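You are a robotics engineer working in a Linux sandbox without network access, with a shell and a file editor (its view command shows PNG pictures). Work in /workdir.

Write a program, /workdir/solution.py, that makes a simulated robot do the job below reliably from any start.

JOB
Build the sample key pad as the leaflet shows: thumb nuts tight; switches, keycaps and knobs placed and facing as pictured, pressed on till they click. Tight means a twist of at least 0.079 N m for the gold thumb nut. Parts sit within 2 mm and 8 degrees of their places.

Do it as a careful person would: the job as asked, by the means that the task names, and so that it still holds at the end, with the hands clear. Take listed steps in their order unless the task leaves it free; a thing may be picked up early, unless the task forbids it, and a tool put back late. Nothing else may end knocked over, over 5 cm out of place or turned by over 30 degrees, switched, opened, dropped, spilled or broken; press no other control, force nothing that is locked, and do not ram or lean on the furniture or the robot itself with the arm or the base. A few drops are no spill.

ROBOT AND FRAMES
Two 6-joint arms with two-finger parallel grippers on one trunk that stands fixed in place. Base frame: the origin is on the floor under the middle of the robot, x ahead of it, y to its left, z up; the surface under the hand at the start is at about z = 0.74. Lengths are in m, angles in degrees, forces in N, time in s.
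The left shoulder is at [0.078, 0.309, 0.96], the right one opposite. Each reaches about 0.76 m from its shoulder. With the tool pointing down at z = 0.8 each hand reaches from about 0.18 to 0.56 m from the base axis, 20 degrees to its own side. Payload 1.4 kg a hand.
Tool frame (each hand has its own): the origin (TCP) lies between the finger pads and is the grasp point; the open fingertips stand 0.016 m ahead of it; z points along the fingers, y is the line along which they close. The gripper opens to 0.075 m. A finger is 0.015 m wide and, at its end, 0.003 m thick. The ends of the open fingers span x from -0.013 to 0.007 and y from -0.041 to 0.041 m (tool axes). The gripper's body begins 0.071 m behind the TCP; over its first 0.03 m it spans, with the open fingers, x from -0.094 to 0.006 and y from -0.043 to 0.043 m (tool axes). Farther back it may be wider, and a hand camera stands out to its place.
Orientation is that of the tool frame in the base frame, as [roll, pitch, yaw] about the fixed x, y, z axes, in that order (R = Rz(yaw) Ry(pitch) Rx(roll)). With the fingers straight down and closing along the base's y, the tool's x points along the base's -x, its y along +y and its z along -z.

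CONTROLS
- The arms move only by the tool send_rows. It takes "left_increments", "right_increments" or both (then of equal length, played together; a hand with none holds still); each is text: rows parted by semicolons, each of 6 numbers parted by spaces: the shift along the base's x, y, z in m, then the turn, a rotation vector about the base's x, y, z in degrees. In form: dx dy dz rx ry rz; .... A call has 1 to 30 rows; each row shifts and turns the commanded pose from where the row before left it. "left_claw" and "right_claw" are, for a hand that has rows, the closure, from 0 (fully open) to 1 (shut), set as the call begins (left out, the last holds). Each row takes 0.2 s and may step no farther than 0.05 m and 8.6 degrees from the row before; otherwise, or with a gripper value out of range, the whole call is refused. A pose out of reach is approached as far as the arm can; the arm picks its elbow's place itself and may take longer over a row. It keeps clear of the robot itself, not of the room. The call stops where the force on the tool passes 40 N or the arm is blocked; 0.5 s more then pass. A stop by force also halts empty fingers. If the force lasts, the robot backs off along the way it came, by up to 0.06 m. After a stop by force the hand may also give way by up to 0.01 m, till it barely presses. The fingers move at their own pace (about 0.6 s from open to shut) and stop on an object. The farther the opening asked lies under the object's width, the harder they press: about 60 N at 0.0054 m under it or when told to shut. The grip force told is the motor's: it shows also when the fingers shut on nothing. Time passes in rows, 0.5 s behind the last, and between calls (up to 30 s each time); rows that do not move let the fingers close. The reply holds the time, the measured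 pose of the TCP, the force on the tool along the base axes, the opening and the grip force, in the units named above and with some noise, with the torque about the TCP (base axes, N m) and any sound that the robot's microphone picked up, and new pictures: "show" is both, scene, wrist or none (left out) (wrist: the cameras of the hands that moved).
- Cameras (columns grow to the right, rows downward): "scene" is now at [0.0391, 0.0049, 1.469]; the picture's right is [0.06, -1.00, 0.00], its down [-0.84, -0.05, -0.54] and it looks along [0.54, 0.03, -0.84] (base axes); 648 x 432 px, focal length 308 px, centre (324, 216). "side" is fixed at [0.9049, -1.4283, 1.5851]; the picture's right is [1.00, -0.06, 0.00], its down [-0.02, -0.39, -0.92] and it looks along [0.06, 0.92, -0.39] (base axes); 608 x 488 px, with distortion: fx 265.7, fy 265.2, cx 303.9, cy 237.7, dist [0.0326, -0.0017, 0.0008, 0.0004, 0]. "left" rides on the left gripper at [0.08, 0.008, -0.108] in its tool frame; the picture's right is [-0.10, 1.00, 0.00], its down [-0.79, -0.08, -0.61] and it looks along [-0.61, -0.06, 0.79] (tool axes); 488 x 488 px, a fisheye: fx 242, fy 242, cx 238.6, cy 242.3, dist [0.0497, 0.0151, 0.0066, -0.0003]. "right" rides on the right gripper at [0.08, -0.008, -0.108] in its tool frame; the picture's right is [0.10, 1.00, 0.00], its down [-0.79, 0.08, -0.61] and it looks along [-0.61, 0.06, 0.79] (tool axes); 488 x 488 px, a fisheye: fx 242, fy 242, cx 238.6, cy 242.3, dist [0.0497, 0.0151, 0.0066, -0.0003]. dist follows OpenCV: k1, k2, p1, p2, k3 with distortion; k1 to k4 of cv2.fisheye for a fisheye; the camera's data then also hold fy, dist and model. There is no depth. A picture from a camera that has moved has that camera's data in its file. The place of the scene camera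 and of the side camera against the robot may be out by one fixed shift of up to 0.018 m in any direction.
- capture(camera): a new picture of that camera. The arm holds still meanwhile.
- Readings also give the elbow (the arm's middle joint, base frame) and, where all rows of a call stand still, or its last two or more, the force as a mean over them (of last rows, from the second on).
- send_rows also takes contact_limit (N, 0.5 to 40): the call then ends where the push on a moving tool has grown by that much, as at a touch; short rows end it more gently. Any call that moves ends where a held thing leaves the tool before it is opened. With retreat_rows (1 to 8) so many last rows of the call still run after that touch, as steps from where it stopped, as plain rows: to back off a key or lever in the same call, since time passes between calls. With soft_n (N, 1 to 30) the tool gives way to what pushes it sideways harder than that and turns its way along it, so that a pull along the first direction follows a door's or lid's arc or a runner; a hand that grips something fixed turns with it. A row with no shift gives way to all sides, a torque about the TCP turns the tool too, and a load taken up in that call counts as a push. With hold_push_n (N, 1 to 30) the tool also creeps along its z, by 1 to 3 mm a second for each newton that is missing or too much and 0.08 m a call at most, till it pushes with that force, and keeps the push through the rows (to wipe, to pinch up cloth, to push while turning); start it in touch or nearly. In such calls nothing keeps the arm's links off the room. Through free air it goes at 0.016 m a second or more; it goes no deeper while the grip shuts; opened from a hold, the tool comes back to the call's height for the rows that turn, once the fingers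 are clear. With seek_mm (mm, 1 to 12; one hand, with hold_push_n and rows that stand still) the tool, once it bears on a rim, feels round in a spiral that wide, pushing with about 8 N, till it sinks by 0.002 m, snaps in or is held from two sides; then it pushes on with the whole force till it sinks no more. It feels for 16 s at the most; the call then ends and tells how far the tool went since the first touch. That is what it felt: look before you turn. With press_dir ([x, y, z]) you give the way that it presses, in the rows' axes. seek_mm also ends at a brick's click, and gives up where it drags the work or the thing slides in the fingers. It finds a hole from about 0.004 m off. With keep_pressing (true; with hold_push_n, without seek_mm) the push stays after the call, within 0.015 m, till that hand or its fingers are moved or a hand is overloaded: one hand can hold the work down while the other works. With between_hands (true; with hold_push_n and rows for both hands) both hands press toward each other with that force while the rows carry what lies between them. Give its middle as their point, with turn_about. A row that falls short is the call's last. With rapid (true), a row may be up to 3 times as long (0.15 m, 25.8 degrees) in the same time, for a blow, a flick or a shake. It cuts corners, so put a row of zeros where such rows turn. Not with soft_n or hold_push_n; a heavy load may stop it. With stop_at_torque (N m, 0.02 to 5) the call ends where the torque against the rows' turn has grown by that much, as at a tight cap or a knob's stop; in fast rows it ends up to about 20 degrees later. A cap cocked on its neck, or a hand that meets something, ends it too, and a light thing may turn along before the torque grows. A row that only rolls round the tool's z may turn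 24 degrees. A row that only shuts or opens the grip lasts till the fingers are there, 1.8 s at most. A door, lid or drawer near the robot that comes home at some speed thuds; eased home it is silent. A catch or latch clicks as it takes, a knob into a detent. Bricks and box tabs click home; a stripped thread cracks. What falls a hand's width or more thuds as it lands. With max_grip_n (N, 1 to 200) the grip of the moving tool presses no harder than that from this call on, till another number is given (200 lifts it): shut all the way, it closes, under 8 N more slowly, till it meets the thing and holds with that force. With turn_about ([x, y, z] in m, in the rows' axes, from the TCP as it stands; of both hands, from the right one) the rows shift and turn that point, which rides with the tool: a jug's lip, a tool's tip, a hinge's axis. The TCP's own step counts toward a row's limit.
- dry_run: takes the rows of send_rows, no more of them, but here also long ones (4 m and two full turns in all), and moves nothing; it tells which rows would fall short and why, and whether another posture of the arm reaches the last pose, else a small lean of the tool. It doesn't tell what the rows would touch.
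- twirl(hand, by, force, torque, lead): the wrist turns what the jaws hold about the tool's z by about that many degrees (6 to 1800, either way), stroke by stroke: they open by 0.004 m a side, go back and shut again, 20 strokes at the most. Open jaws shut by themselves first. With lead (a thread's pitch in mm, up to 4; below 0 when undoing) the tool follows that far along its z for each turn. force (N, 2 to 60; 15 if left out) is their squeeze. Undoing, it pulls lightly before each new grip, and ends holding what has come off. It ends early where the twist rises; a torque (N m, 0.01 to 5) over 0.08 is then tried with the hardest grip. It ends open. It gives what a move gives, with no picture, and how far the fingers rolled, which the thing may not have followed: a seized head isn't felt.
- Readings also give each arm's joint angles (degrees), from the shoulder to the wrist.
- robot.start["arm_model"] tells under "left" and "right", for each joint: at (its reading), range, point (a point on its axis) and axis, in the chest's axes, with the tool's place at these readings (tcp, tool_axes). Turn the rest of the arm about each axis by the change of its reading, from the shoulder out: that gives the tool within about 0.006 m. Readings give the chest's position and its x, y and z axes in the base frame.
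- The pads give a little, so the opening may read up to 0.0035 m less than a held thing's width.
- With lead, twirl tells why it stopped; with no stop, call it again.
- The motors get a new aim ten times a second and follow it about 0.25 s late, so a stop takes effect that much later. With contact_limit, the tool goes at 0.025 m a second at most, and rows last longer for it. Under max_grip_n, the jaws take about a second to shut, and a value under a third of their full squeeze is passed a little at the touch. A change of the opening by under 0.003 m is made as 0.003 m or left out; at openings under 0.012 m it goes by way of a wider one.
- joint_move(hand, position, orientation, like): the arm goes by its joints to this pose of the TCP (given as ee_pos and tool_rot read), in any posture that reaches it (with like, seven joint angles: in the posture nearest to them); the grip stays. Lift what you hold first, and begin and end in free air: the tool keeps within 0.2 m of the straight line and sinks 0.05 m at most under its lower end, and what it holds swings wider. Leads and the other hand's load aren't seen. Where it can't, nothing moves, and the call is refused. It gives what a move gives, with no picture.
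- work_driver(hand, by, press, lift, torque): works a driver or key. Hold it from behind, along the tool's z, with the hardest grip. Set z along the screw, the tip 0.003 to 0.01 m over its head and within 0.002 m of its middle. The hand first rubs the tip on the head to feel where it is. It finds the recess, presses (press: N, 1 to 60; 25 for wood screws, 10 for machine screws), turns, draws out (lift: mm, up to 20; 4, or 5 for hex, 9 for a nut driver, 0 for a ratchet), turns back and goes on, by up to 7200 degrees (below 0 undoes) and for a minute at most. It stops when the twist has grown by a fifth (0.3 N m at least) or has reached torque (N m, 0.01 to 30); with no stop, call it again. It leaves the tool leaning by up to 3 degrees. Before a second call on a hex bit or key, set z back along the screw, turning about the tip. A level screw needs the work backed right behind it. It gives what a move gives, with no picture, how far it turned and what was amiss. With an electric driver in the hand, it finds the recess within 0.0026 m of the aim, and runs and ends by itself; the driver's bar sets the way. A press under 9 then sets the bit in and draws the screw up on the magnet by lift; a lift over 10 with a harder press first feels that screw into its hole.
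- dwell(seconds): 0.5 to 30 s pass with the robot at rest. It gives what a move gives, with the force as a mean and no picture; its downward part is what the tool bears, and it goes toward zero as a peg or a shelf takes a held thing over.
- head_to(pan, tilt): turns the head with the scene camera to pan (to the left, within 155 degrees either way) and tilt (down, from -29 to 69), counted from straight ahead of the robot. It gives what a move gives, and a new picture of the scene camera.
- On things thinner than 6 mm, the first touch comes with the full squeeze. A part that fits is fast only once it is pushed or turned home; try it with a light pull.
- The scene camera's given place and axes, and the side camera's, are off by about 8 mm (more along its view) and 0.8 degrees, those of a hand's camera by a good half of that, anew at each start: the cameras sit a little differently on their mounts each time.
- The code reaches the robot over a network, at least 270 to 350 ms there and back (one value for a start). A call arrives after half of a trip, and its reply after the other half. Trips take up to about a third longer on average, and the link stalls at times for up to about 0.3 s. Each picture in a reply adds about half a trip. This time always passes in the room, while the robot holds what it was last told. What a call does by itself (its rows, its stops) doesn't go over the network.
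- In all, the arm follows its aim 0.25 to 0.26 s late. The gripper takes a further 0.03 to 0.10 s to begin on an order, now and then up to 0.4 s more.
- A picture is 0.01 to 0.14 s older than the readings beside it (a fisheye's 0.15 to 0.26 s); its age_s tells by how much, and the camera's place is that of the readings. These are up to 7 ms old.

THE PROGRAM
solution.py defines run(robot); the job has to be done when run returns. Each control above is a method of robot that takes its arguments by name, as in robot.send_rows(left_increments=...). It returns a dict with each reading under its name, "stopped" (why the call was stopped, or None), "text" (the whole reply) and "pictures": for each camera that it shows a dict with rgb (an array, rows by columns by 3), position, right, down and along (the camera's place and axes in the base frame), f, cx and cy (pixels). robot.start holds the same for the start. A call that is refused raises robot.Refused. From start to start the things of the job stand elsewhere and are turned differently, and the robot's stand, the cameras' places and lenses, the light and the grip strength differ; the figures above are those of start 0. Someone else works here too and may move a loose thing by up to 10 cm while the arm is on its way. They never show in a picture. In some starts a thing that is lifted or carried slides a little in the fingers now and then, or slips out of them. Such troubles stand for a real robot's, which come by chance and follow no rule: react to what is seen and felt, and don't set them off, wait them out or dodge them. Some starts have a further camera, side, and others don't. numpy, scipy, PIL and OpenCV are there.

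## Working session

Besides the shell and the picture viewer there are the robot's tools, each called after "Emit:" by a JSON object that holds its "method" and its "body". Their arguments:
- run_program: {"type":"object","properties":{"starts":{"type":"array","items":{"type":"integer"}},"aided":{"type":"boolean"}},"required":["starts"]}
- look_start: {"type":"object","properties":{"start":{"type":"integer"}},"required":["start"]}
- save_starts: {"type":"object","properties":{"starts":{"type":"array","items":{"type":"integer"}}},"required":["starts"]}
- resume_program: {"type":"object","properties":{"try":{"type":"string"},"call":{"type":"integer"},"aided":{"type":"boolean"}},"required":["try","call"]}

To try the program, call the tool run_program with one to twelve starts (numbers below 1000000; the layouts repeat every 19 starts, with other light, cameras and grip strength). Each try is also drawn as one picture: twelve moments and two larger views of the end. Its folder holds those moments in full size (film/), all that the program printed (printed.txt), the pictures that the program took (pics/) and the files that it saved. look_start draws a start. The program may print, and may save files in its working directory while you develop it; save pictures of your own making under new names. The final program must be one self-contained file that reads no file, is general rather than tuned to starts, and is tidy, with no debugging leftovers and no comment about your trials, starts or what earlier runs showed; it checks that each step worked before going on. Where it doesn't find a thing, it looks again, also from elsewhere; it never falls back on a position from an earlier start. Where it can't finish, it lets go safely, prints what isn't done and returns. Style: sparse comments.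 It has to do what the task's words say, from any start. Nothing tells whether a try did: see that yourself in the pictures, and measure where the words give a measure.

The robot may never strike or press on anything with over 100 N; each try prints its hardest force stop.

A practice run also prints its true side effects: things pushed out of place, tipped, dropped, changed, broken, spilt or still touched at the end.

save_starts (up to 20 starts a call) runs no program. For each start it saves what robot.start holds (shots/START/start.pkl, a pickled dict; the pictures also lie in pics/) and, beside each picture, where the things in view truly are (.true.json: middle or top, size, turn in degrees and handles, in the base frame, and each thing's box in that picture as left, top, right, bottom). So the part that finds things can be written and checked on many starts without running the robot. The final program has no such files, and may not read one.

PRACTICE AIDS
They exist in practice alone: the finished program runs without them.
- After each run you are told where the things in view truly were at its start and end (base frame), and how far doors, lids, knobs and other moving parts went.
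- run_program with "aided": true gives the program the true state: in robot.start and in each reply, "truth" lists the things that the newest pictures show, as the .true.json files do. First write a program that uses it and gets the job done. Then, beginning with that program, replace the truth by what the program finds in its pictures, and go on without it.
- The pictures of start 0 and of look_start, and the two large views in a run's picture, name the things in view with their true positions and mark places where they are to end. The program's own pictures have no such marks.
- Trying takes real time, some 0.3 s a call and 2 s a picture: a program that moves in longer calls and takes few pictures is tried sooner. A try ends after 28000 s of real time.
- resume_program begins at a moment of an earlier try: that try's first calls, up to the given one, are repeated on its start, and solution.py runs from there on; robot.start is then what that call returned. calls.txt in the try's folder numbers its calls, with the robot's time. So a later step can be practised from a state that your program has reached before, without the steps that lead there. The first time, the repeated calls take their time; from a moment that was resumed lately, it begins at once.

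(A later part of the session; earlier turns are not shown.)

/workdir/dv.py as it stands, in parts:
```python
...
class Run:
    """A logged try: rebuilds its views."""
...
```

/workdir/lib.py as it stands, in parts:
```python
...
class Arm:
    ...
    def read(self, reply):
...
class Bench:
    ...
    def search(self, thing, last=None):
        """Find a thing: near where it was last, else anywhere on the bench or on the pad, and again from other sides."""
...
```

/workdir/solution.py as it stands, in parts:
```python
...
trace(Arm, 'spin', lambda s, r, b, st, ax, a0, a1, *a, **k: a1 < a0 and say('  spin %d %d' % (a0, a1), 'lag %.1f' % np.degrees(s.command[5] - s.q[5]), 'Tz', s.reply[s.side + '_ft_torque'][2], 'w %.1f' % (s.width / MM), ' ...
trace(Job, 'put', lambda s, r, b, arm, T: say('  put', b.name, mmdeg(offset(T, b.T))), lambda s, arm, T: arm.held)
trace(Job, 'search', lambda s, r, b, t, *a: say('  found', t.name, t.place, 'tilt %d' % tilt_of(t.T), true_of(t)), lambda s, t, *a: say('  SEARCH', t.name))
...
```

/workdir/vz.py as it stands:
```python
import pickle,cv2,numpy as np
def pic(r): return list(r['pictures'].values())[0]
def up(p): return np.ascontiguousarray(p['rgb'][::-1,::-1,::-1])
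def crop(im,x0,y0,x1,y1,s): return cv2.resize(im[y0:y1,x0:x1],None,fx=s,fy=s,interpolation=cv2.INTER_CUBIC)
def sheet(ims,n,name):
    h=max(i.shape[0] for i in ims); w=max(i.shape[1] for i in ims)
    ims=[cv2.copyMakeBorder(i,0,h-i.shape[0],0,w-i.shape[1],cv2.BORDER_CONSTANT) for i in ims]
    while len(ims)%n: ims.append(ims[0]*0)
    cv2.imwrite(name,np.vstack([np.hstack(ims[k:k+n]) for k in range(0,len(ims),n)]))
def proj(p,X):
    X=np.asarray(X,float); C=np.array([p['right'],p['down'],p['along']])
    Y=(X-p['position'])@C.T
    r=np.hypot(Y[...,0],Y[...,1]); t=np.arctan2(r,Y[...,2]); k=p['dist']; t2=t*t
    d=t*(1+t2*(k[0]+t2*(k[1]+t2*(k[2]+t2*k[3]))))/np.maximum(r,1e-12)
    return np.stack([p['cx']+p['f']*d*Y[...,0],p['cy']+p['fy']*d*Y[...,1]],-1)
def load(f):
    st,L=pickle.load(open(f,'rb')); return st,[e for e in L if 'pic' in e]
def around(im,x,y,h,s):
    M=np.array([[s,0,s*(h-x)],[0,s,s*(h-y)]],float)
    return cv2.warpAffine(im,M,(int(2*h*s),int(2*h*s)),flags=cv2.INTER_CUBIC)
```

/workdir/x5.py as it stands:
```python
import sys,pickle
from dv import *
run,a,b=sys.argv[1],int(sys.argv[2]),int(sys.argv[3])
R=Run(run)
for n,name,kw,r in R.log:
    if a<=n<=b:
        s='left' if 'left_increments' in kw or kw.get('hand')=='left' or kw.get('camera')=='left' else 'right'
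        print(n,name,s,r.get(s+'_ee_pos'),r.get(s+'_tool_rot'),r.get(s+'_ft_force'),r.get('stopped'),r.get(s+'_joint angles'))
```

```bash
cd /workdir; sed -i "s/lambda s, r, b, arm, T: say('  put'/lambda s, r, b, arm, T, *a: say('  put'/; s/lambda s, arm, T: arm.held)/lambda s, arm, T, *a: arm.held)/" exp/trace.py; grep -n "'put'" exp/trace.py; for s in 266 267 272; do echo "== $s"; awk '/DROPPED plate/{f=1} /CASE long/{f=0} f' runs/073_start$s/dev.txt | grep -v "held q\|checkpoint" | cut -c1-175 | head -62; done
```

```text
44:trace(Job, 'put', lambda s, r, b, arm, T, *a: say('  put', b.name, mmdeg(offset(T, b.T))), lambda s, arm, T, *a: arm.held)
== 266
[131 254s] DROPPED plate [([0.335, 0.017, 0.765], -137.0, 14)] [([0.302, -0.004, 0.755], -90.0, 0)]
[131 254s]   STUCK fumbled
[131 254s]   SEARCH plate
[134 259s]   found plate [0.35 0.02 0.77] tilt 13 [([0.335, 0.017, 0.765], -137.0, 14)]
[134 259s] === STEP plate None 0
[134 259s] plan plate tilt 13 left at [347.  23. 780.] swing -92 tilt 13 clash 0 direct
[136 268s]   confirm plate True pics 1 q 0.90 moved [ 0.6 -0.1 -0.8 -0.2 -0.3 -0. ]
[138 271s]     try q 0.89 arm [ 0.7 -2.   1.1] fit [-1.2 -1.4 -0.1]
[140 274s]     try q 0.90 arm [-0.3  0.2  0. ] fit [0.2 0.  0.1]
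[140 274s]   grip miss [-0.1  0.3  0.2] q 0.90 floor -0.5 tip 21.4
[143 278s]   grip True w 45.2 off [ 0.1 -0.1 -0.2 -0.1  0.  -0.1]
[148 286s] DROPPED plate [([0.254, -0.066, 0.748], -89.0, 15)] [([0.302, -0.004, 0.755], -90.0, 0)]
[148 286s]   STUCK fumbled
[148 286s]   SEARCH plate
[152 297s]   found plate [ 0.26 -0.06  0.75] tilt 14 [([0.254, -0.066, 0.748], -89.0, 15)]
[152 297s] === STEP plate None 0
[152 297s] plan NONE plate [ 0.26 -0.06  0.75] tilt 14
[152 297s]   PINCH left at [264. -96. 763.] swing -32 tilt 28 clash 5
[155 313s]   confirm plate True pics 1 q 0.86 moved [ 0.7  0.5  0.9  0.2 -0.1 -0.3]
[157 316s]     try q 0.87 arm [ 0.6 -2.4  1.5] fit [ 2.   0.9 -0.4]
[159 319s]     try q 0.88 arm [ 0.6 -0.3 -0.1] fit [-0.3 -0.1  0.2]
[160 321s]   pinched True w 49.8
[161 323s]    >> send_rows stopped in row 2 (left hand): the held thing left the tool; the commanded pose is now the measured one
[162 324s]   STUCK the left arm was stopped on its way
[162 324s] === STEP plate None 0
[162 324s]   SEARCH plate
[192 374s]   found plate [ 0.26 -0.06  0.74] tilt 0 [([0.253, -0.066, 0.742], -91.0, 0)]
[192 374s] plan plate tilt 0 left at [ 266. -100.  757.] swing -29 tilt 16 clash 39 direct
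[193 379s]    >> send_rows left hand out of reach, approached as far as the arm can: row 3 (row 3: the arm would meet the robot's body; short by 0.03 m and 6.0 degrees)
[194 380s]   STUCK the left arm was stopped on its way
[195 382s]    >> send_rows left hand out of reach, approached as far as the arm can: row 1 (row 1: the arm would meet the robot's body; short by 0.005 m and 1.0 degrees)
[196 382s]   STUCK the left arm was stopped on its way
[197 384s]    >> send_rows left hand out of reach, approached as far as the arm can: row 2 (row 2: the arm would meet the robot's body; short by 0.005 m and 1.0 degrees)
[198 385s]   STUCK the left arm was stopped on its way
[198 385s] === STEP plate None 0
[198 385s] plan plate tilt 0 left at [ 266. -100.  757.] swing -29 tilt 16 clash 39 direct
[199 386s]    >> send_rows left hand out of reach, approached as far as the arm can: row 1 (row 1: the arm would meet the robot's body; short by 0.011 m and 2.0 degrees)
[200 387s]   STUCK the left arm was stopped on its way
[201 388s]    >> send_rows left hand out of reach, approached as far as the arm can: row 1 (row 1: the arm would meet the robot's body; short by 0.005 m and 1.0 degrees)
[202 390s]   STUCK the left arm was stopped on its way
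[203 391s]    >> send_rows left hand out of reach, approached as far as the arm can: row 2 (row 2: the arm would meet the robot's body; short by 0.006 m and 1.0 degrees)
[204 392s]   STUCK the left arm was stopped on its way
[204 392s] === STEP plate None 0
[204 392s] plan plate tilt 0 left at [ 266. -100.  757.] swing -29 tilt 16 clash 39 direct
[205 393s]    >> send_rows left hand out of reach, approached as far as the arm can: row 1 (row 1: the arm would meet the robot's body; short by 0.01 m and 2.0 degrees)
[206 394s]   STUCK the left arm was stopped on its way
[207 395s]    >> send_rows left hand out of reach, approached as far as the arm can: row 1 (row 1: the arm would meet the robot's body; short by 0.005 m and 1.0 degrees)
[208 396s]   STUCK the left arm was stopped on its way
[209 398s]    >> send_rows left hand out of reach, approached as far as the arm can: row 2 (row 2: the arm would meet the robot's body; short by 0.005 m and 1.0 degrees)
[210 399s]   STUCK the left arm was stopped on its way
[210 399s] === STEP plate None 0
[210 399s] plan plate tilt 0 left at [ 266. -100.  757.] swing -29 tilt 16 clash 39 direct
[211 400s]    >> send_rows left hand out of reach, approached as far as the arm can: row 1 (row 1: the arm would meet the robot's body; short by 0.01 m and 2.0 degrees)
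[212 401s]   STUCK the left arm was stopped on its way
[213 402s]    >> send_rows left hand out of reach, approached as far as the arm can: row 1 (row 1: the arm would meet the robot's body; short by 0.005 m and 1.0 degrees)
[214 403s]   STUCK the left arm was stopped on its way
[215 404s]    >> send_rows left hand out of reach, approached as far as the arm can: row 2 (row 2: the arm would meet the robot's body; short by 0.005 m and 1.0 degrees)
[216 406s]   STUCK the left arm was stopped on its way
[216 406s] === STEP plate None 0
[216 406s] plan plate tilt 0 left at [ 266. -100.  757.] swing -29 tilt 16 clash 39 direct
[217 407s]    >> send_rows left hand out of reach, approached as far as the arm can: row 1 (row 1: the arm would meet the robot's body; short by 0.012 m and 2.0 degrees)
[218 408s]   STUCK the left arm was stopped on its way
== 267
[161 295s] DROPPED plate [([0.27, -0.059, 0.742], -86.0, 0)] [([0.323, 0.001, 0.755], -90.0, 0)]
[161 295s]   STUCK fumbled
[161 295s]   SEARCH plate
[165 306s]   found plate [ 0.27 -0.06  0.74] tilt 0 [([0.27, -0.059, 0.742], -86.0, 0)]
[165 306s] === STEP plate None 0
[165 306s] plan plate tilt 0 left at [266. -59. 756.] swing -25 tilt 0 clash 122 direct
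[168 319s]   confirm plate True pics 1 q 0.84 moved [ 1.6  0.7 -0.2 -1.   0.3 -0.3]
[170 322s]     try q 0.83 arm [  0.5  -1.2 -16.6] fit [ 1.5  0.7 -0.8]
[172 325s]     try q 0.84 arm [  1.7   0.  -17.1] fit [ 0.  -0.2 -0.2]
[173 328s]    >> send_rows stopped in row 5 (left hand): the force on the tool passed its limit at 40 N (the readings are from after the stop); the commanded pose is now the m
[174 328s]   STUCK the left arm was stopped on its way
[174 328s] === STEP plate None 0
[174 328s] plan plate tilt 0 right at [ 270. -104.  756.] swing 47 tilt 30 clash 72 direct
[178 342s]   confirm plate True pics 2 q 0.75 moved [ 0.7 -5.1  1.3  0.5  0.  -0.1]
[180 345s]     try q 0.75 arm [-1.5  1.8 -3.9] fit [-0.6 -0.4 -0.4]
[182 348s]     try q 0.76 arm [ 0.6  1.6 -3.8] fit [-0.   0.3 -0.1]
[184 351s]     try q 0.76 arm [ 0.5  1.1 -3.8] fit [-0.   0.1  0. ]
[186 354s]     try q 0.76 arm [-1.2 -0.3 -4. ] fit [-0.1 -0.2 -0.1]
[188 357s]     try q 0.74 arm [-3.1 -0.7 -4.3] fit [ 1.   0.1 -0. ]
[190 360s]     try q 0.76 arm [-0.9 -0.3 -4.4] fit [ 0.4 -0.1 -0.3]
[192 364s] plan plate tilt 0 right at [264. -61. 757.] swing 45 tilt 15 clash 129 direct
[194 367s]   confirm plate True pics 1 q 0.76 moved [-0.3  2.   1.  -0.2  0.1 -0.1]
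[196 370s]     try q 0.76 arm [  0.5   2.1 -16.6] fit [ 0.8 -1.  -0.8]
[198 373s]     try q 0.77 arm [  1.1   1.2 -17.3] fit [ 0.  -0.1 -0.2]
[200 376s]     try q 0.76 arm [ -2.3   0.5 -17. ] fit [ 0.   0.  -0.1]
[202 379s]     try q 0.76 arm [ -1.8  -0.2 -17.1] fit [-0.5  0.5 -0.2]
[204 382s]     try q 0.75 arm [ -3.3  -0.6 -16.9] fit [-1.1  0.7  0.1]
[206 385s]     try q 0.75 arm [ -4.3   0.1 -16.4] fit [-0.1 -0.  -0.1]
[208 388s] plan plate tilt 1 right at [265. -56. 755.] swing 45 tilt 1 clash 133 direct
[210 391s]   confirm plate True pics 1 q 0.78 moved [ 0.3  1.2  1.8 -0.1 -0.2 -0.1]
[212 394s]     try q 0.76 arm [ -2.    1.7 -17.3] fit [ 0.5 -0.7 -1.2]
[214 397s]     try q 0.76 arm [ -1.7   1.  -18.3] fit [ 0.1 -0.  -0. ]
[216 400s]     try q 0.76 arm [ -3.2   0.7 -17.8] fit [-0.4  0.2 -0. ]
[218 402s]     try q 0.75 arm [ -3.6   0.7 -17.7] fit [-0.2  0.2  0.1]
[220 406s]     try q 0.75 arm [ -5.   -0.3 -17.4] fit [-0.6  0.9  0. ]
[222 408s]     try q 0.74 arm [ -5.4   0.4 -17.3] fit [-0.2  0.1 -0. ]
[224 412s] plan plate tilt 1 right at [265. -52. 757.] swing 44 tilt 14 clash 131 direct
[226 415s]   confirm plate True pics 1 q 0.71 moved [ 1.3  0.5  2.1 -0.  -0.6  0. ]
[228 418s]     try q 0.70 arm [ -3.5   1.1 -17. ] fit [ 1.1  0.4 -1.6]
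[230 420s]     try q 0.70 arm [ -2.3   1.5 -18.3] fit [-0.1  0.1 -0.2]
[232 423s]     try q 0.68 arm [ -4.5   1.  -18.1] fit [-0.3  0.5  0. ]
[234 426s]     try q 0.68 arm [ -3.9   1.2 -18. ] fit [-1.   0.4  0. ]
[236 429s]     try q 0.66 arm [ -5.7   0.9 -17.7] fit [-0.7  0.5 -0. ]
[238 432s]     try q 0.66 arm [ -6.2   1.3 -17.6] fit [-0.2  0.2  0. ]
[240 436s] plan plate tilt 2 left at [265. -55. 758.] swing -24 tilt 14 clash 129 direct
[243 449s]   confirm plate True pics 1 q 0.82 moved [ 1.8  1.8 -0.   1.  -0.1 -0.2]
[245 452s]     try q 0.85 arm [  0.7  -2.1 -16.3] fit [ 0.4  0.2 -1.1]
[247 455s]     try q 0.84 arm [  0.2  -2.3 -17.5] fit [0.8 0.6 0.3]
[249 458s]     try q 0.84 arm [ -0.6  -1.3 -16.6] fit [-0.5 -0.2 -0.4]
[251 460s]     try q 0.84 arm [ -0.7  -0.8 -17. ] fit [-0.6 -0.4  0.1]
[253 464s]     try q 0.84 arm [ -2.5  -0.6 -16.4] fit [-0.4 -0.5 -0. ]
[255 466s]     try q 0.84 arm [ -2.7  -1.  -16.3] fit [-0.3 -0.   0. ]
[257 469s] plan plate tilt 1 right at [267. -65. 756.] swing 46 tilt 30 clash 135 direct
[260 483s]   confirm plate True pics 1 q 0.83 moved [-1.2 -0.9  1.3  0.4  0.   0.3]
[262 486s]     try q 0.83 arm [ -3.4  -0.3 -16.7] fit [-0.5 -0.3 -1. ]
[264 489s]     try q 0.83 arm [ -3.8  -0.7 -17.5] fit [-0.2  0.  -0.1]
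[266 492s]     try q 0.84 arm [ -7.3  -0.9 -17.2] fit [-0.2 -0.1  0.1]
[268 495s]     try q 0.82 arm [ -7.6  -1.3 -17.3] fit [-0.1 -0.1  0. ]
[270 498s]     try q 0.84 arm [ -9.8  -1.7 -16.7] fit [-0.1  0.  -0.1]
[272 501s]     try q 0.82 arm [ -9.2  -1.4 -15.3] fit [-0.8 -0.6 -1.5]
[274 504s] plan plate tilt 1 right at [ 267. -101.  755.] swing 51 tilt 15 clash 129 direct
[276 508s]   confirm plate True pics 1 q 0.78 moved [-0.7  1.7  2.7  0.1  0.2 -0.1]
== 272
[134 261s] DROPPED plate [([0.275, -0.007, 0.749], -89.0, 16)] [([0.319, -0.001, 0.755], -89.0, 0)]
[134 261s]   STUCK fumbled
[134 261s]   SEARCH plate
[138 273s]   found plate [ 0.26 -0.01  0.75] tilt 14 [([0.275, -0.007, 0.749], -89.0, 16)]
[138 273s] === STEP plate None 0
[138 273s] plan NONE plate [ 0.26 -0.01  0.75] tilt 14
[138 273s]   PINCH left at [264.  -0. 764.] swing -44 tilt 40 clash 53
[141 288s]   confirm plate True pics 1 q 0.81 moved [ 2.  -1.9  1.2  0.2 -0.8 -0.2]
[143 291s]     try q 0.86 arm [ 3.8 -0.4 -8.3] fit [ 1.1  0.7 -0.6]
[145 294s]     try q 0.86 arm [ 3.7  0.6 -9. ] fit [ 0.7  0.3 -0.1]
[147 296s]     try q 0.84 arm [ 0.1  2.9 -9. ] fit [-0.3  0.2 -0.2]
[149 300s]     try q 0.87 arm [ 1.3  1.2 -9.4] fit [-0.9 -0.8  0.1]
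[151 302s]     try q 0.85 arm [-1.4  2.7 -9.2] fit [-0.5 -0.2 -0.3]
[153 306s]     try q 0.87 arm [ 0.3  1.3 -8.9] fit [0.2 0.3 0. ]
[155 309s] plan NONE plate [ 0.26 -0.01  0.75] tilt 15
[155 309s]   PINCH right at [262. -20. 764.] swing 43 tilt 40 clash 55
[158 324s]   confirm plate True pics 1 q 0.79 moved [ 1.2 -0.7 -1.7 -0.4 -0.2  0.5]
[160 328s]     try q 0.77 arm [ 0.6 -2.5 -7.7] fit [ 0.9 -1.3 -0.9]
[162 330s]     try q 0.75 arm [ 3.1 -0.7 -8.3] fit [-0.1 -0.4 -0.6]
[164 333s]     try q 0.74 arm [-0.3 -2.5 -9. ] fit [-0.6  0.6  0.1]
[166 336s]     try q 0.77 arm [ 1.3 -1.1 -8.9] fit [-0.9  0.4 -0.3]
[168 339s]     try q 0.74 arm [-0.8 -1.4 -9.5] fit [-0.2  0.2  0.1]
[170 342s]     try q 0.73 arm [ 0.8 -1.1 -9.1] fit [-0.3  0.1 -0.4]
[172 345s] plan NONE plate [ 0.26 -0.01  0.75] tilt 14
[172 345s]   PINCH left at [261. -23. 760.] swing -41 tilt 41 clash 83
[176 361s]   confirm plate True pics 2 q 0.82 moved [-1.4  2.9  3.7  0.3  0.2 -0.6]
[178 364s]     try q 0.85 arm [ 2.2  1.6 -9. ] fit [ 1.1  0.4 -0.1]
[180 367s]     try q 0.85 arm [ 1.1  3.1 -8.6] fit [ 0.1  0.3 -0.3]
[182 370s]     try q 0.87 arm [-0.7  2.5 -8.7] fit [-0.2 -0.2 -0. ]
[184 373s]     try q 0.86 arm [ 0.   1.8 -8.9] fit [-0.5 -0.  -0.2]
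[186 376s]     try q 0.88 arm [-0.6  1.4 -8.9] fit [ 0.2  0.1 -0.1]
[188 379s]     try q 0.87 arm [ 1.1  1.2 -9.3] fit [-0.5 -0.2 -0.1]
[190 382s] plan NONE plate [ 0.26 -0.01  0.75] tilt 14
[190 382s]   PINCH left at [263.  -5. 764.] swing -41 tilt 28 clash 65
[192 387s]   confirm plate True pics 1 q 0.80 moved [ 0.7  0.3  1.2 -0.2 -0.3 -0. ]
[194 390s]     try q 0.81 arm [ 3.8 -1.4 -9. ] fit [ 1.4  0.9 -1. ]
[196 393s]     try q 0.80 arm [  4.5  -0.4 -10.3] fit [0.3 0.  0. ]
[198 396s]     try q 0.80 arm [  0.2   0.3 -10.1] fit [-0.3 -0.3 -0.2]
[200 399s]     try q 0.80 arm [ -0.2   0.2 -10.3] fit [-0.  -0.1 -0. ]
[202 401s]     try q 0.81 arm [ -1.6   0.4 -10. ] fit [-0.3  0.1 -0.1]
[204 404s]     try q 0.81 arm [ -1.9   0.5 -10. ] fit [0.1 0.1 0. ]
[206 408s] plan NONE plate [ 0.26 -0.01  0.75] tilt 14
[206 408s]   PINCH right at [264.  -0. 764.] swing 26 tilt 29 clash 64
[209 423s]   confirm plate True pics 1 q 0.69 moved [-1.   0.1  2.1 -1.1  0.3  0.3]
[211 426s]     try q 0.68 arm [ 1.6 -1.5 -9.9] fit [ 1.5 -1.3 -0.7]
[213 428s]     try q 0.69 arm [  3.2   0.4 -10.4] fit [ 0.2 -0.2 -0. ]
[215 431s]     try q 0.67 arm [  1.3   1.4 -10.4] fit [-0.  -0.  -0.2]
[217 434s]     try q 0.67 arm [  1.5   1.5 -10.6] fit [-0.   0.1 -0.1]
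[219 436s]     try q 0.69 arm [  1.8   3.1 -10.6] fit [-0.   0.1  0.2]
[221 439s]     try q 0.68 arm [  2.    2.9 -10.2] fit [ 0.1  0.1 -0. ]
[223 442s] plan plate tilt 14 left at [265.  42. 763.] swing -45 tilt 52 clash 28 via left at [324. 292. 755.] swing -78 tilt 53
[228 457s]   confirm plate True pics 2 q 0.81 moved [ 1.2 -3.6  0.7  0.4 -0.3 -0.4]
[230 461s]     try q 0.64 arm [-4.2  5.2 -5.1] fit [ 1.5 -0.6  1.3]
[232 464s]     try q 0.64 arm [-2.1  1.7 -1.4] fit [-0.5 -0.4 -0.2]
[234 467s]     try q 0.55 arm [-2.2  2.3 -2.6] fit [-0.2 -0.6 -0.1]
[236 470s]     try q 0.58 arm [-2.3  2.  -2.9] fit [-0.3 -0.7 -0.1]
[238 473s]     try q 0.57 arm [-0.9  3.3 -2.7] fit [-0.1 -0.9 -0.1]
[238 473s]   grip miss [-1.3  2.5 -2.9] q 0.57 floor -0.9 tip 6.7
[239 475s]   grip False w 0.0
[241 478s] plan NONE plate [ 0.26 -0.02  0.75] tilt 14
[241 478s]   PINCH right at [262.  -5. 765.] swing 42 tilt 42 clash 42
[248 495s]   confirm plate False pics 4 q 0.79 moved [ -1.8 -10.3  -6.9 -15.9  -2.1   1.8]
```

```bash
cd /workdir; export OMP_NUM_THREADS=1 OPENBLAS_NUM_THREADS=1; python3 x5.py 073_start266 172 200 | grep -v capture | cut -c1-200; python3 - <<'EOF'
from dv import *
R=Run('073_start266')
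for n,name,kw,r in R.log:
    if n in (190,193,195): print(n,kw,r['left_ee_pos'],r['right_ee_pos'],r['left_elbow'],r['right_elbow'])
EOF
```

```text
172 send_rows left [0.4902, 0.0452, 0.8947] [162.6, 0.5, 102.0] [-0.9, -0.3, 0.0] None [38.2, 52.4, 0.0, 50.2, 65.6, 103.0, -41.1]
175 send_rows left [0.3497, -0.0112, 0.8888] [-177.5, -1.3, 102.3] [0.7, 0.4, -0.5] None [49.2, 49.7, 0.0, 54.7, 77.9, 88.4, -28.4]
178 send_rows left [0.3683, 0.1198, 0.8904] [-169.4, -3.3, 172.4] [1.2, -1.6, 0.8] None [23.2, 30.5, 0.0, 87.7, 62.2, 78.9, 15.9]
181 send_rows left [0.2304, -0.0581, 0.8891] [-177.2, 0.2, 63.3] [-0.1, 2.1, 0.6] None [68.4, 38.4, 0.0, 74.0, 69.6, 88.0, -48.3]
184 send_rows left [0.2594, -0.073, 0.8976] [-178.4, 2.3, 122.2] [0.0, 0.5, -0.6] None [61.0, 44.4, 0.0, 61.5, 71.7, 88.5, 3.2]
187 send_rows left [0.6272, 0.3092, 0.9484] [-177.8, 32.8, -175.7] [-0.7, -0.6, -0.7] None [-1.3, 51.6, 0.0, 40.7, 54.9, 89.5, 2.5]
190 send_rows left [0.1623, 0.002, 0.8914] [-178.5, -2.7, 114.3] [0.3, -1.0, -1.4] None [69.6, 24.2, 0.0, 96.1, 62.3, 88.3, 3.9]
193 send_rows left [0.1778, -0.0194, 0.8743] [-175.5, -0.6, 109.9] [-0.8, 1.3, -0.6] None [67.8, 28.8, 0.0, 92.9, 59.1, 85.5, -2.3]
194 joint_move left [0.1776, -0.0195, 0.8743] [-175.5, -0.5, 109.8] [-0.1, 0.9, 0.3] None [67.9, 28.8, 0.0, 92.9, 59.0, 85.6, -2.3]
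195 send_rows left [0.1774, -0.0196, 0.8742] [-175.5, -0.5, 109.8] [0.5, 1.7, 0.3] None [67.9, 28.8, 0.0, 92.9, 59.0, 85.5, -2.3]
196 joint_move left [0.1774, -0.0196, 0.8743] [-175.5, -0.5, 109.8] [-0.8, -0.5, 1.2] None [67.9, 28.8, 0.0, 92.9, 59.0, 85.5, -2.3]
197 send_rows left [0.1773, -0.0197, 0.8743] [-175.5, -0.5, 109.8] [-0.9, 0.4, -0.3] None [68.0, 28.8, 0.0, 92.9, 59.0, 85.5, -2.3]
198 joint_move left [0.1773, -0.0196, 0.8743] [-175.5, -0.5, 109.8] [0.3, -1.4, -0.4] None [67.9, 28.8, 0.0, 92.9, 59.0, 85.5, -2.3]
199 send_rows left [0.1773, -0.0196, 0.8743] [-175.5, -0.5, 109.8] [0.8, 0.2, -0.1] None [67.9, 28.8, 0.0, 92.9, 59.0, 85.5, -2.3]
200 joint_move left [0.1773, -0.0196, 0.8743] [-175.5, -0.5, 109.8] [0.7, 0.6, -0.7] None [67.9, 28.8, 0.0, 92.9, 59.0, 85.5, -2.3]
190 {'left_claw': 0.0, 'left_increments': '-0.0031 -0.0084 0.0009 0.0500 0.3600 -0.8700;-0.0041 -0.0129 0.0008 -0.0700 0.5200 -1.2900;-0.0067 -0.0209 -0.0018 -0.0700 1.0600 -2.1100;-0.0106 -0.0276 -0.0024 -0.0400 1.4500 -2.8800;-0.0154 -0.0329 -0.0031 0.0600 1.8100 -3.5700;-0.0209 -0.0363 -0.0036 0.2100 2.1000 -4.1700;-0.0268 -0.0372 -0.0040 0.5100 2.3100 -4.6900;-0.0162 -0.0180 -0.0022 0.4100 1.2100 -2.5500;-0.0162 -0.0179 -0.0021 0.4000 1.2200 -2.5500;-0.0186 -0.0164 -0.0023 0.5500 1.2300 -2.6800;-0.0187 -0.0163 -0.0023 0.5500 1.2300 -2.6800;-0.0204 -0.0139 -0.0023 0.6800 1.2000 -2.7500;-0.0204 -0.0139 -0.0023 0.6700 1.2100 -2.7500;-0.0214 -0.0109 -0.0023 0.7900 1.1300 -2.7400;-0.0214 -0.0109 -0.0023 0.8000 1.1300 -2.7500;-0.0427 -0.0153 -0.0045 1.7500 2.0400 -5.3500;-0.0407 -0.0092 -0.0043 1.8400 1.7800 -5.0800;-0.0372 -0.0039 -0.0039 1.8300 1.4900 -4.6800;-0.0324 0.0001 -0.0034 1.7400 1.1900 -4.1800;-0.0268 0.0026 -0.0030 1.5500 0.9100 -3.5600;-0.0209 0.0038 -0.0023 1.2900 0.6700 -2.8700;-0.0148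 0.0037 -0.0018 0.9600 0.4400 -2.1000;-0.0089 0.0026 -0.0010 0.5900 0.2500 -1.2800;-0.0029 0.0009 -0.0004 0.2000 0.0800 -0.4300;0.0000 0.0000 0.0000 0.0000 0.0000 0.0000'} [0.1623, 0.002, 0.8914] [0.2499, -0.4192, 0.9712] [0.1051, 0.1801, 1.2009] [0.0839, -0.3139, 1.224]
193 {'left_claw': 0.17333333333333334, 'left_increments': '0.0073 -0.0069 -0.0074 -0.4600 0.7200 -0.9000;0.0116 -0.0146 -0.0111 -2.3400 1.2400 -2.9600;0.0179 -0.0200 -0.0170 -3.5900 1.4300 -4.3500;0.0213 -0.0209 -0.0200 -4.2400 1.0500 -4.8900;0.0203 -0.0174 -0.0189 -4.0200 0.4600 -4.4400;0.0144 -0.0112 -0.0135 -2.8800 0.0400 -3.0800;0.0052 -0.0039 -0.0049 -1.0500 -0.0400 -1.1000;-0.0020 0.0036 -0.0129 0.5700 0.3300 0.0000;-0.0001 0.0001 -0.0103 -0.0000 -0.0000 0.0000;0.0000 -0.0000 -0.0000 -0.0000 -0.0000 0.0000'} [0.1778, -0.0194, 0.8743] [0.2499, -0.4192, 0.9712] [0.116, 0.164, 1.191] [0.0839, -0.3139, 1.224]
195 {'left_claw': 0.17333333333333334, 'left_increments': '0.0022 -0.0036 -0.0042 -0.4300 0.4600 -0.6800;0.0054 -0.0057 -0.0055 -1.0100 0.4400 -1.1700;0.0082 -0.0089 -0.0087 -1.6200 0.6000 -1.9000;0.0106 -0.0108 -0.0113 -2.1000 0.6300 -2.4200;0.0122 -0.0115 -0.0128 -2.4100 0.5300 -2.7000;0.0125 -0.0108 -0.0132 -2.4700 0.3600 -2.7100;0.0116 -0.0093 -0.0122 -2.2900 0.1600 -2.4500;0.0093 -0.0070 -0.0098 -1.8600 0.0200 -1.9400;0.0060 -0.0043 -0.0064 -1.2000 -0.0400 -1.2500;0.0021 -0.0014 -0.0022 -0.4200 -0.0200 -0.4300;-0.0012 0.0021 -0.0058 0.3400 0.1900 -0.0000;-0.0009 0.0015 -0.0054 0.2300 0.1400 -0.0000;0.0000 -0.0000 -0.0000 -0.0000 0.0000 -0.0000'} [0.1774, -0.0196, 0.8742] [0.2499, -0.4192, 0.9712] [0.115, 0.164, 1.1911] [0.0839, -0.3139, 1.224]
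```

```bash
cd /workdir; python3 - <<'EOF'
import glob,re,collections
rows=collections.defaultdict(list)
for f in sorted(glob.glob('runs/05[14]_*/dev.txt')+glob.glob('runs/07[23]_*/dev.txt')):
    L=open(f).read().splitlines(); dropped=False
    for i,l in enumerate(L):
        dropped|='DROPPED' in l
        m=re.search(r'plan (base|board|plate) tilt (\d+).*clash (\d+)',l)
        if m:
            res='?'
            for x in L[i+1:]:
                if 'grip True' in x: res='ok';break
                if '] plan' in x or 'STUCK' in x: res='no';break
            rows[m[1],dropped].append((int(m[3]),res))
for k,v in rows.items():
    print(k,len(v),'ok',sorted(c for c,r in v if r=='ok' and c>5),'no',sorted(c for c,r in v if r=='no'))
EOF
```

```text
('base', False) 48 ok [] no []
('board', False) 62 ok [11, 11, 12] no [0, 0, 0]
('plate', False) 52 ok [9, 14, 14, 15, 16, 17, 18, 18, 19, 19, 19, 19, 20, 21, 22, 24, 24, 24, 25, 29, 33, 33, 35, 37, 38, 42, 43, 43, 46, 51, 52, 66, 71, 98, 101, 101, 102, 108, 115] no [6, 119, 122, 125, 127, 132, 135, 135, 137, 138, 138, 139]
('board', True) 12 ok [] no []
('plate', True) 98 ok [9, 11, 14, 15, 17, 18, 18, 18, 19, 24, 24, 24, 25, 30, 33, 36, 40, 104, 104, 105, 107, 127, 129, 132] no [7, 9, 28, 39, 39, 39, 39, 39, 41, 42, 46, 47, 72, 105, 117, 117, 122, 123, 126, 126, 127, 127, 128, 129, 129, 129, 129, 129, 129, 129, 129, 129, 130, 131, 131, 131, 131, 132, 133, 133, 133, 133, 134, 134, 135, 139, 142, 147]
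```

```bash
cd /workdir; python3 - <<'EOF'
import glob,re
for f in sorted(glob.glob('runs/05[14]_*/dev.txt')+glob.glob('runs/07[23]_*/dev.txt')):
    L=open(f).read().splitlines()
    for i,l in enumerate(L):
        if 'DROPPED' in l: break
        m=re.search(r'plan (plate) tilt (\d+).*clash (\d+)',l)
        if m and int(m[3])>60: print(f[5:17],l[:140],'|',[x for x in L[i+1:i+14] if 'try q' in x or 'grip T' in x][-1:][0][-60:] if any('try q' in x or 'grip T' in x for x in L[i+1:i+14]) else '')
EOF
```

```text
051_start125 [154 321s] plan plate tilt 21 left at [472. 259. 765.] swing 70 tilt 38 clash 71 direct | 334s]   grip True w 45.2 off [ 0.8 -0.   0.9  0.  -0.   0.7]
051_start128 [142 286s] plan plate tilt 1 left at [473. 449. 761.] swing -107 tilt 1 clash 98 direct | 300s]   grip True w 45.4 off [-1.5  0.   1.2  0.3 -0.   0.1]
054_start153 [147 296s] plan plate tilt 0 left at [476. 349. 760.] swing -97 tilt 0 clash 102 direct | 308s]   grip True w 45.3 off [-0.2 -0.1  0.2  0.1  0.1  0. ]
054_start164 [131 268s] plan plate tilt 14 left at [497. 279. 768.] swing -92 tilt 14 clash 101 direct | 281s]   grip True w 45.4 off [ 0.8  0.1  1.1  0.6 -0.  -0.3]
054_start167 [140 296s] plan plate tilt 15 left at [493. 255. 765.] swing -84 tilt 15 clash 119 direct | 0s]     try q 0.69 arm [ 0.2  0.3 -3.3] fit [ 0.  -0.1 -0.1]
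054_start167 [156 324s] plan plate tilt 15 left at [493. 252. 765.] swing -84 tilt 21 clash 125 direct | 8s]     try q 0.77 arm [ 3.  -0.2 -3.1] fit [-0.2 -0.9  0.1]
054_start167 [172 351s] plan plate tilt 15 left at [493. 260. 766.] swing -85 tilt 21 clash 122 direct | 398s]   grip True w 45.3 off [ 0.5 -0.3  0.3 -0.6 -0.3  0.7]
054_start167 [188 379s] plan plate tilt 15 left at [495. 263. 765.] swing 92 tilt 17 clash 101 direct | 398s]   grip True w 45.3 off [ 0.5 -0.3  0.3 -0.6 -0.3  0.7]
054_start169 [141 289s] plan plate tilt 21 left at [541. 299. 767.] swing -87 tilt 21 clash 127 direct | 5s]     try q 0.72 arm [ 1.3  0.2 -3.1] fit [-0.1  0.6 -0.3]
054_start169 [157 319s] plan plate tilt 20 left at [541. 297. 766.] swing -87 tilt 25 clash 139 direct | 2s]     try q 0.87 arm [ 1.1  0.4 -3.3] fit [-0.1  0.   0.1]
054_start169 [173 345s] plan plate tilt 20 left at [541. 305. 767.] swing -88 tilt 25 clash 135 direct |  388s]     try q 0.76 arm [ 1.6 -0.9 -2.7] fit [0.1 1.3 0. ]
054_start169 [189 372s] plan plate tilt 20 left at [541. 280. 765.] swing -85 tilt 20 clash 138 direct | 5s]     try q 0.87 arm [ 1.   0.3 -3. ] fit [-0.  -0.5 -0.2]
054_start169 [205 398s] plan plate tilt 20 left at [541. 309. 766.] swing -88 tilt 36 clash 138 direct | 1s]     try q 0.82 arm [ 0.1  1.6 -3.2] fit [ 0.  -0.7  0.1]
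054_start169 [221 425s] plan plate tilt 20 left at [540. 317. 765.] swing -90 tilt 20 clash 137 direct | 7s]     try q 0.70 arm [ 0.5  1.  -2.9] fit [ 0.1  0.1 -0.1]
054_start169 [237 452s] plan plate tilt 20 left at [542. 277. 766.] swing -85 tilt 24 clash 135 direct | 4s]     try q 0.82 arm [ 0.8 -0.3 -2.9] fit [-0.1  0.2 -0.2]
054_start169 [253 477s] plan plate tilt 21 left at [541. 285. 767.] swing -86 tilt 26 clash 132 direct | 522s]   grip True w 45.0 off [ 0.7 -0.3  1.5  0.1  0.   0.4]
054_start169 [269 504s] plan plate tilt 20 left at [542. 311. 766.] swing 86 tilt 32 clash 115 direct | 522s]   grip True w 45.0 off [ 0.7 -0.3  1.5  0.1  0.   0.4]
054_start170 [144 301s] plan plate tilt 4 left at [499. 251. 766.] swing -80 tilt 10 clash 66 direct | 314s]   grip True w 45.2 off [-1.9 -0.1  0.1 -0.3  0.2  0.1]
073_start265 [148 311s] plan plate tilt 0 left at [497. 251. 759.] swing -79 tilt 0 clash 108 direct | 3s]     try q 0.73 arm [ 0.4  0.1 -0.5] fit [-0.4 -0.8  0. ]
```

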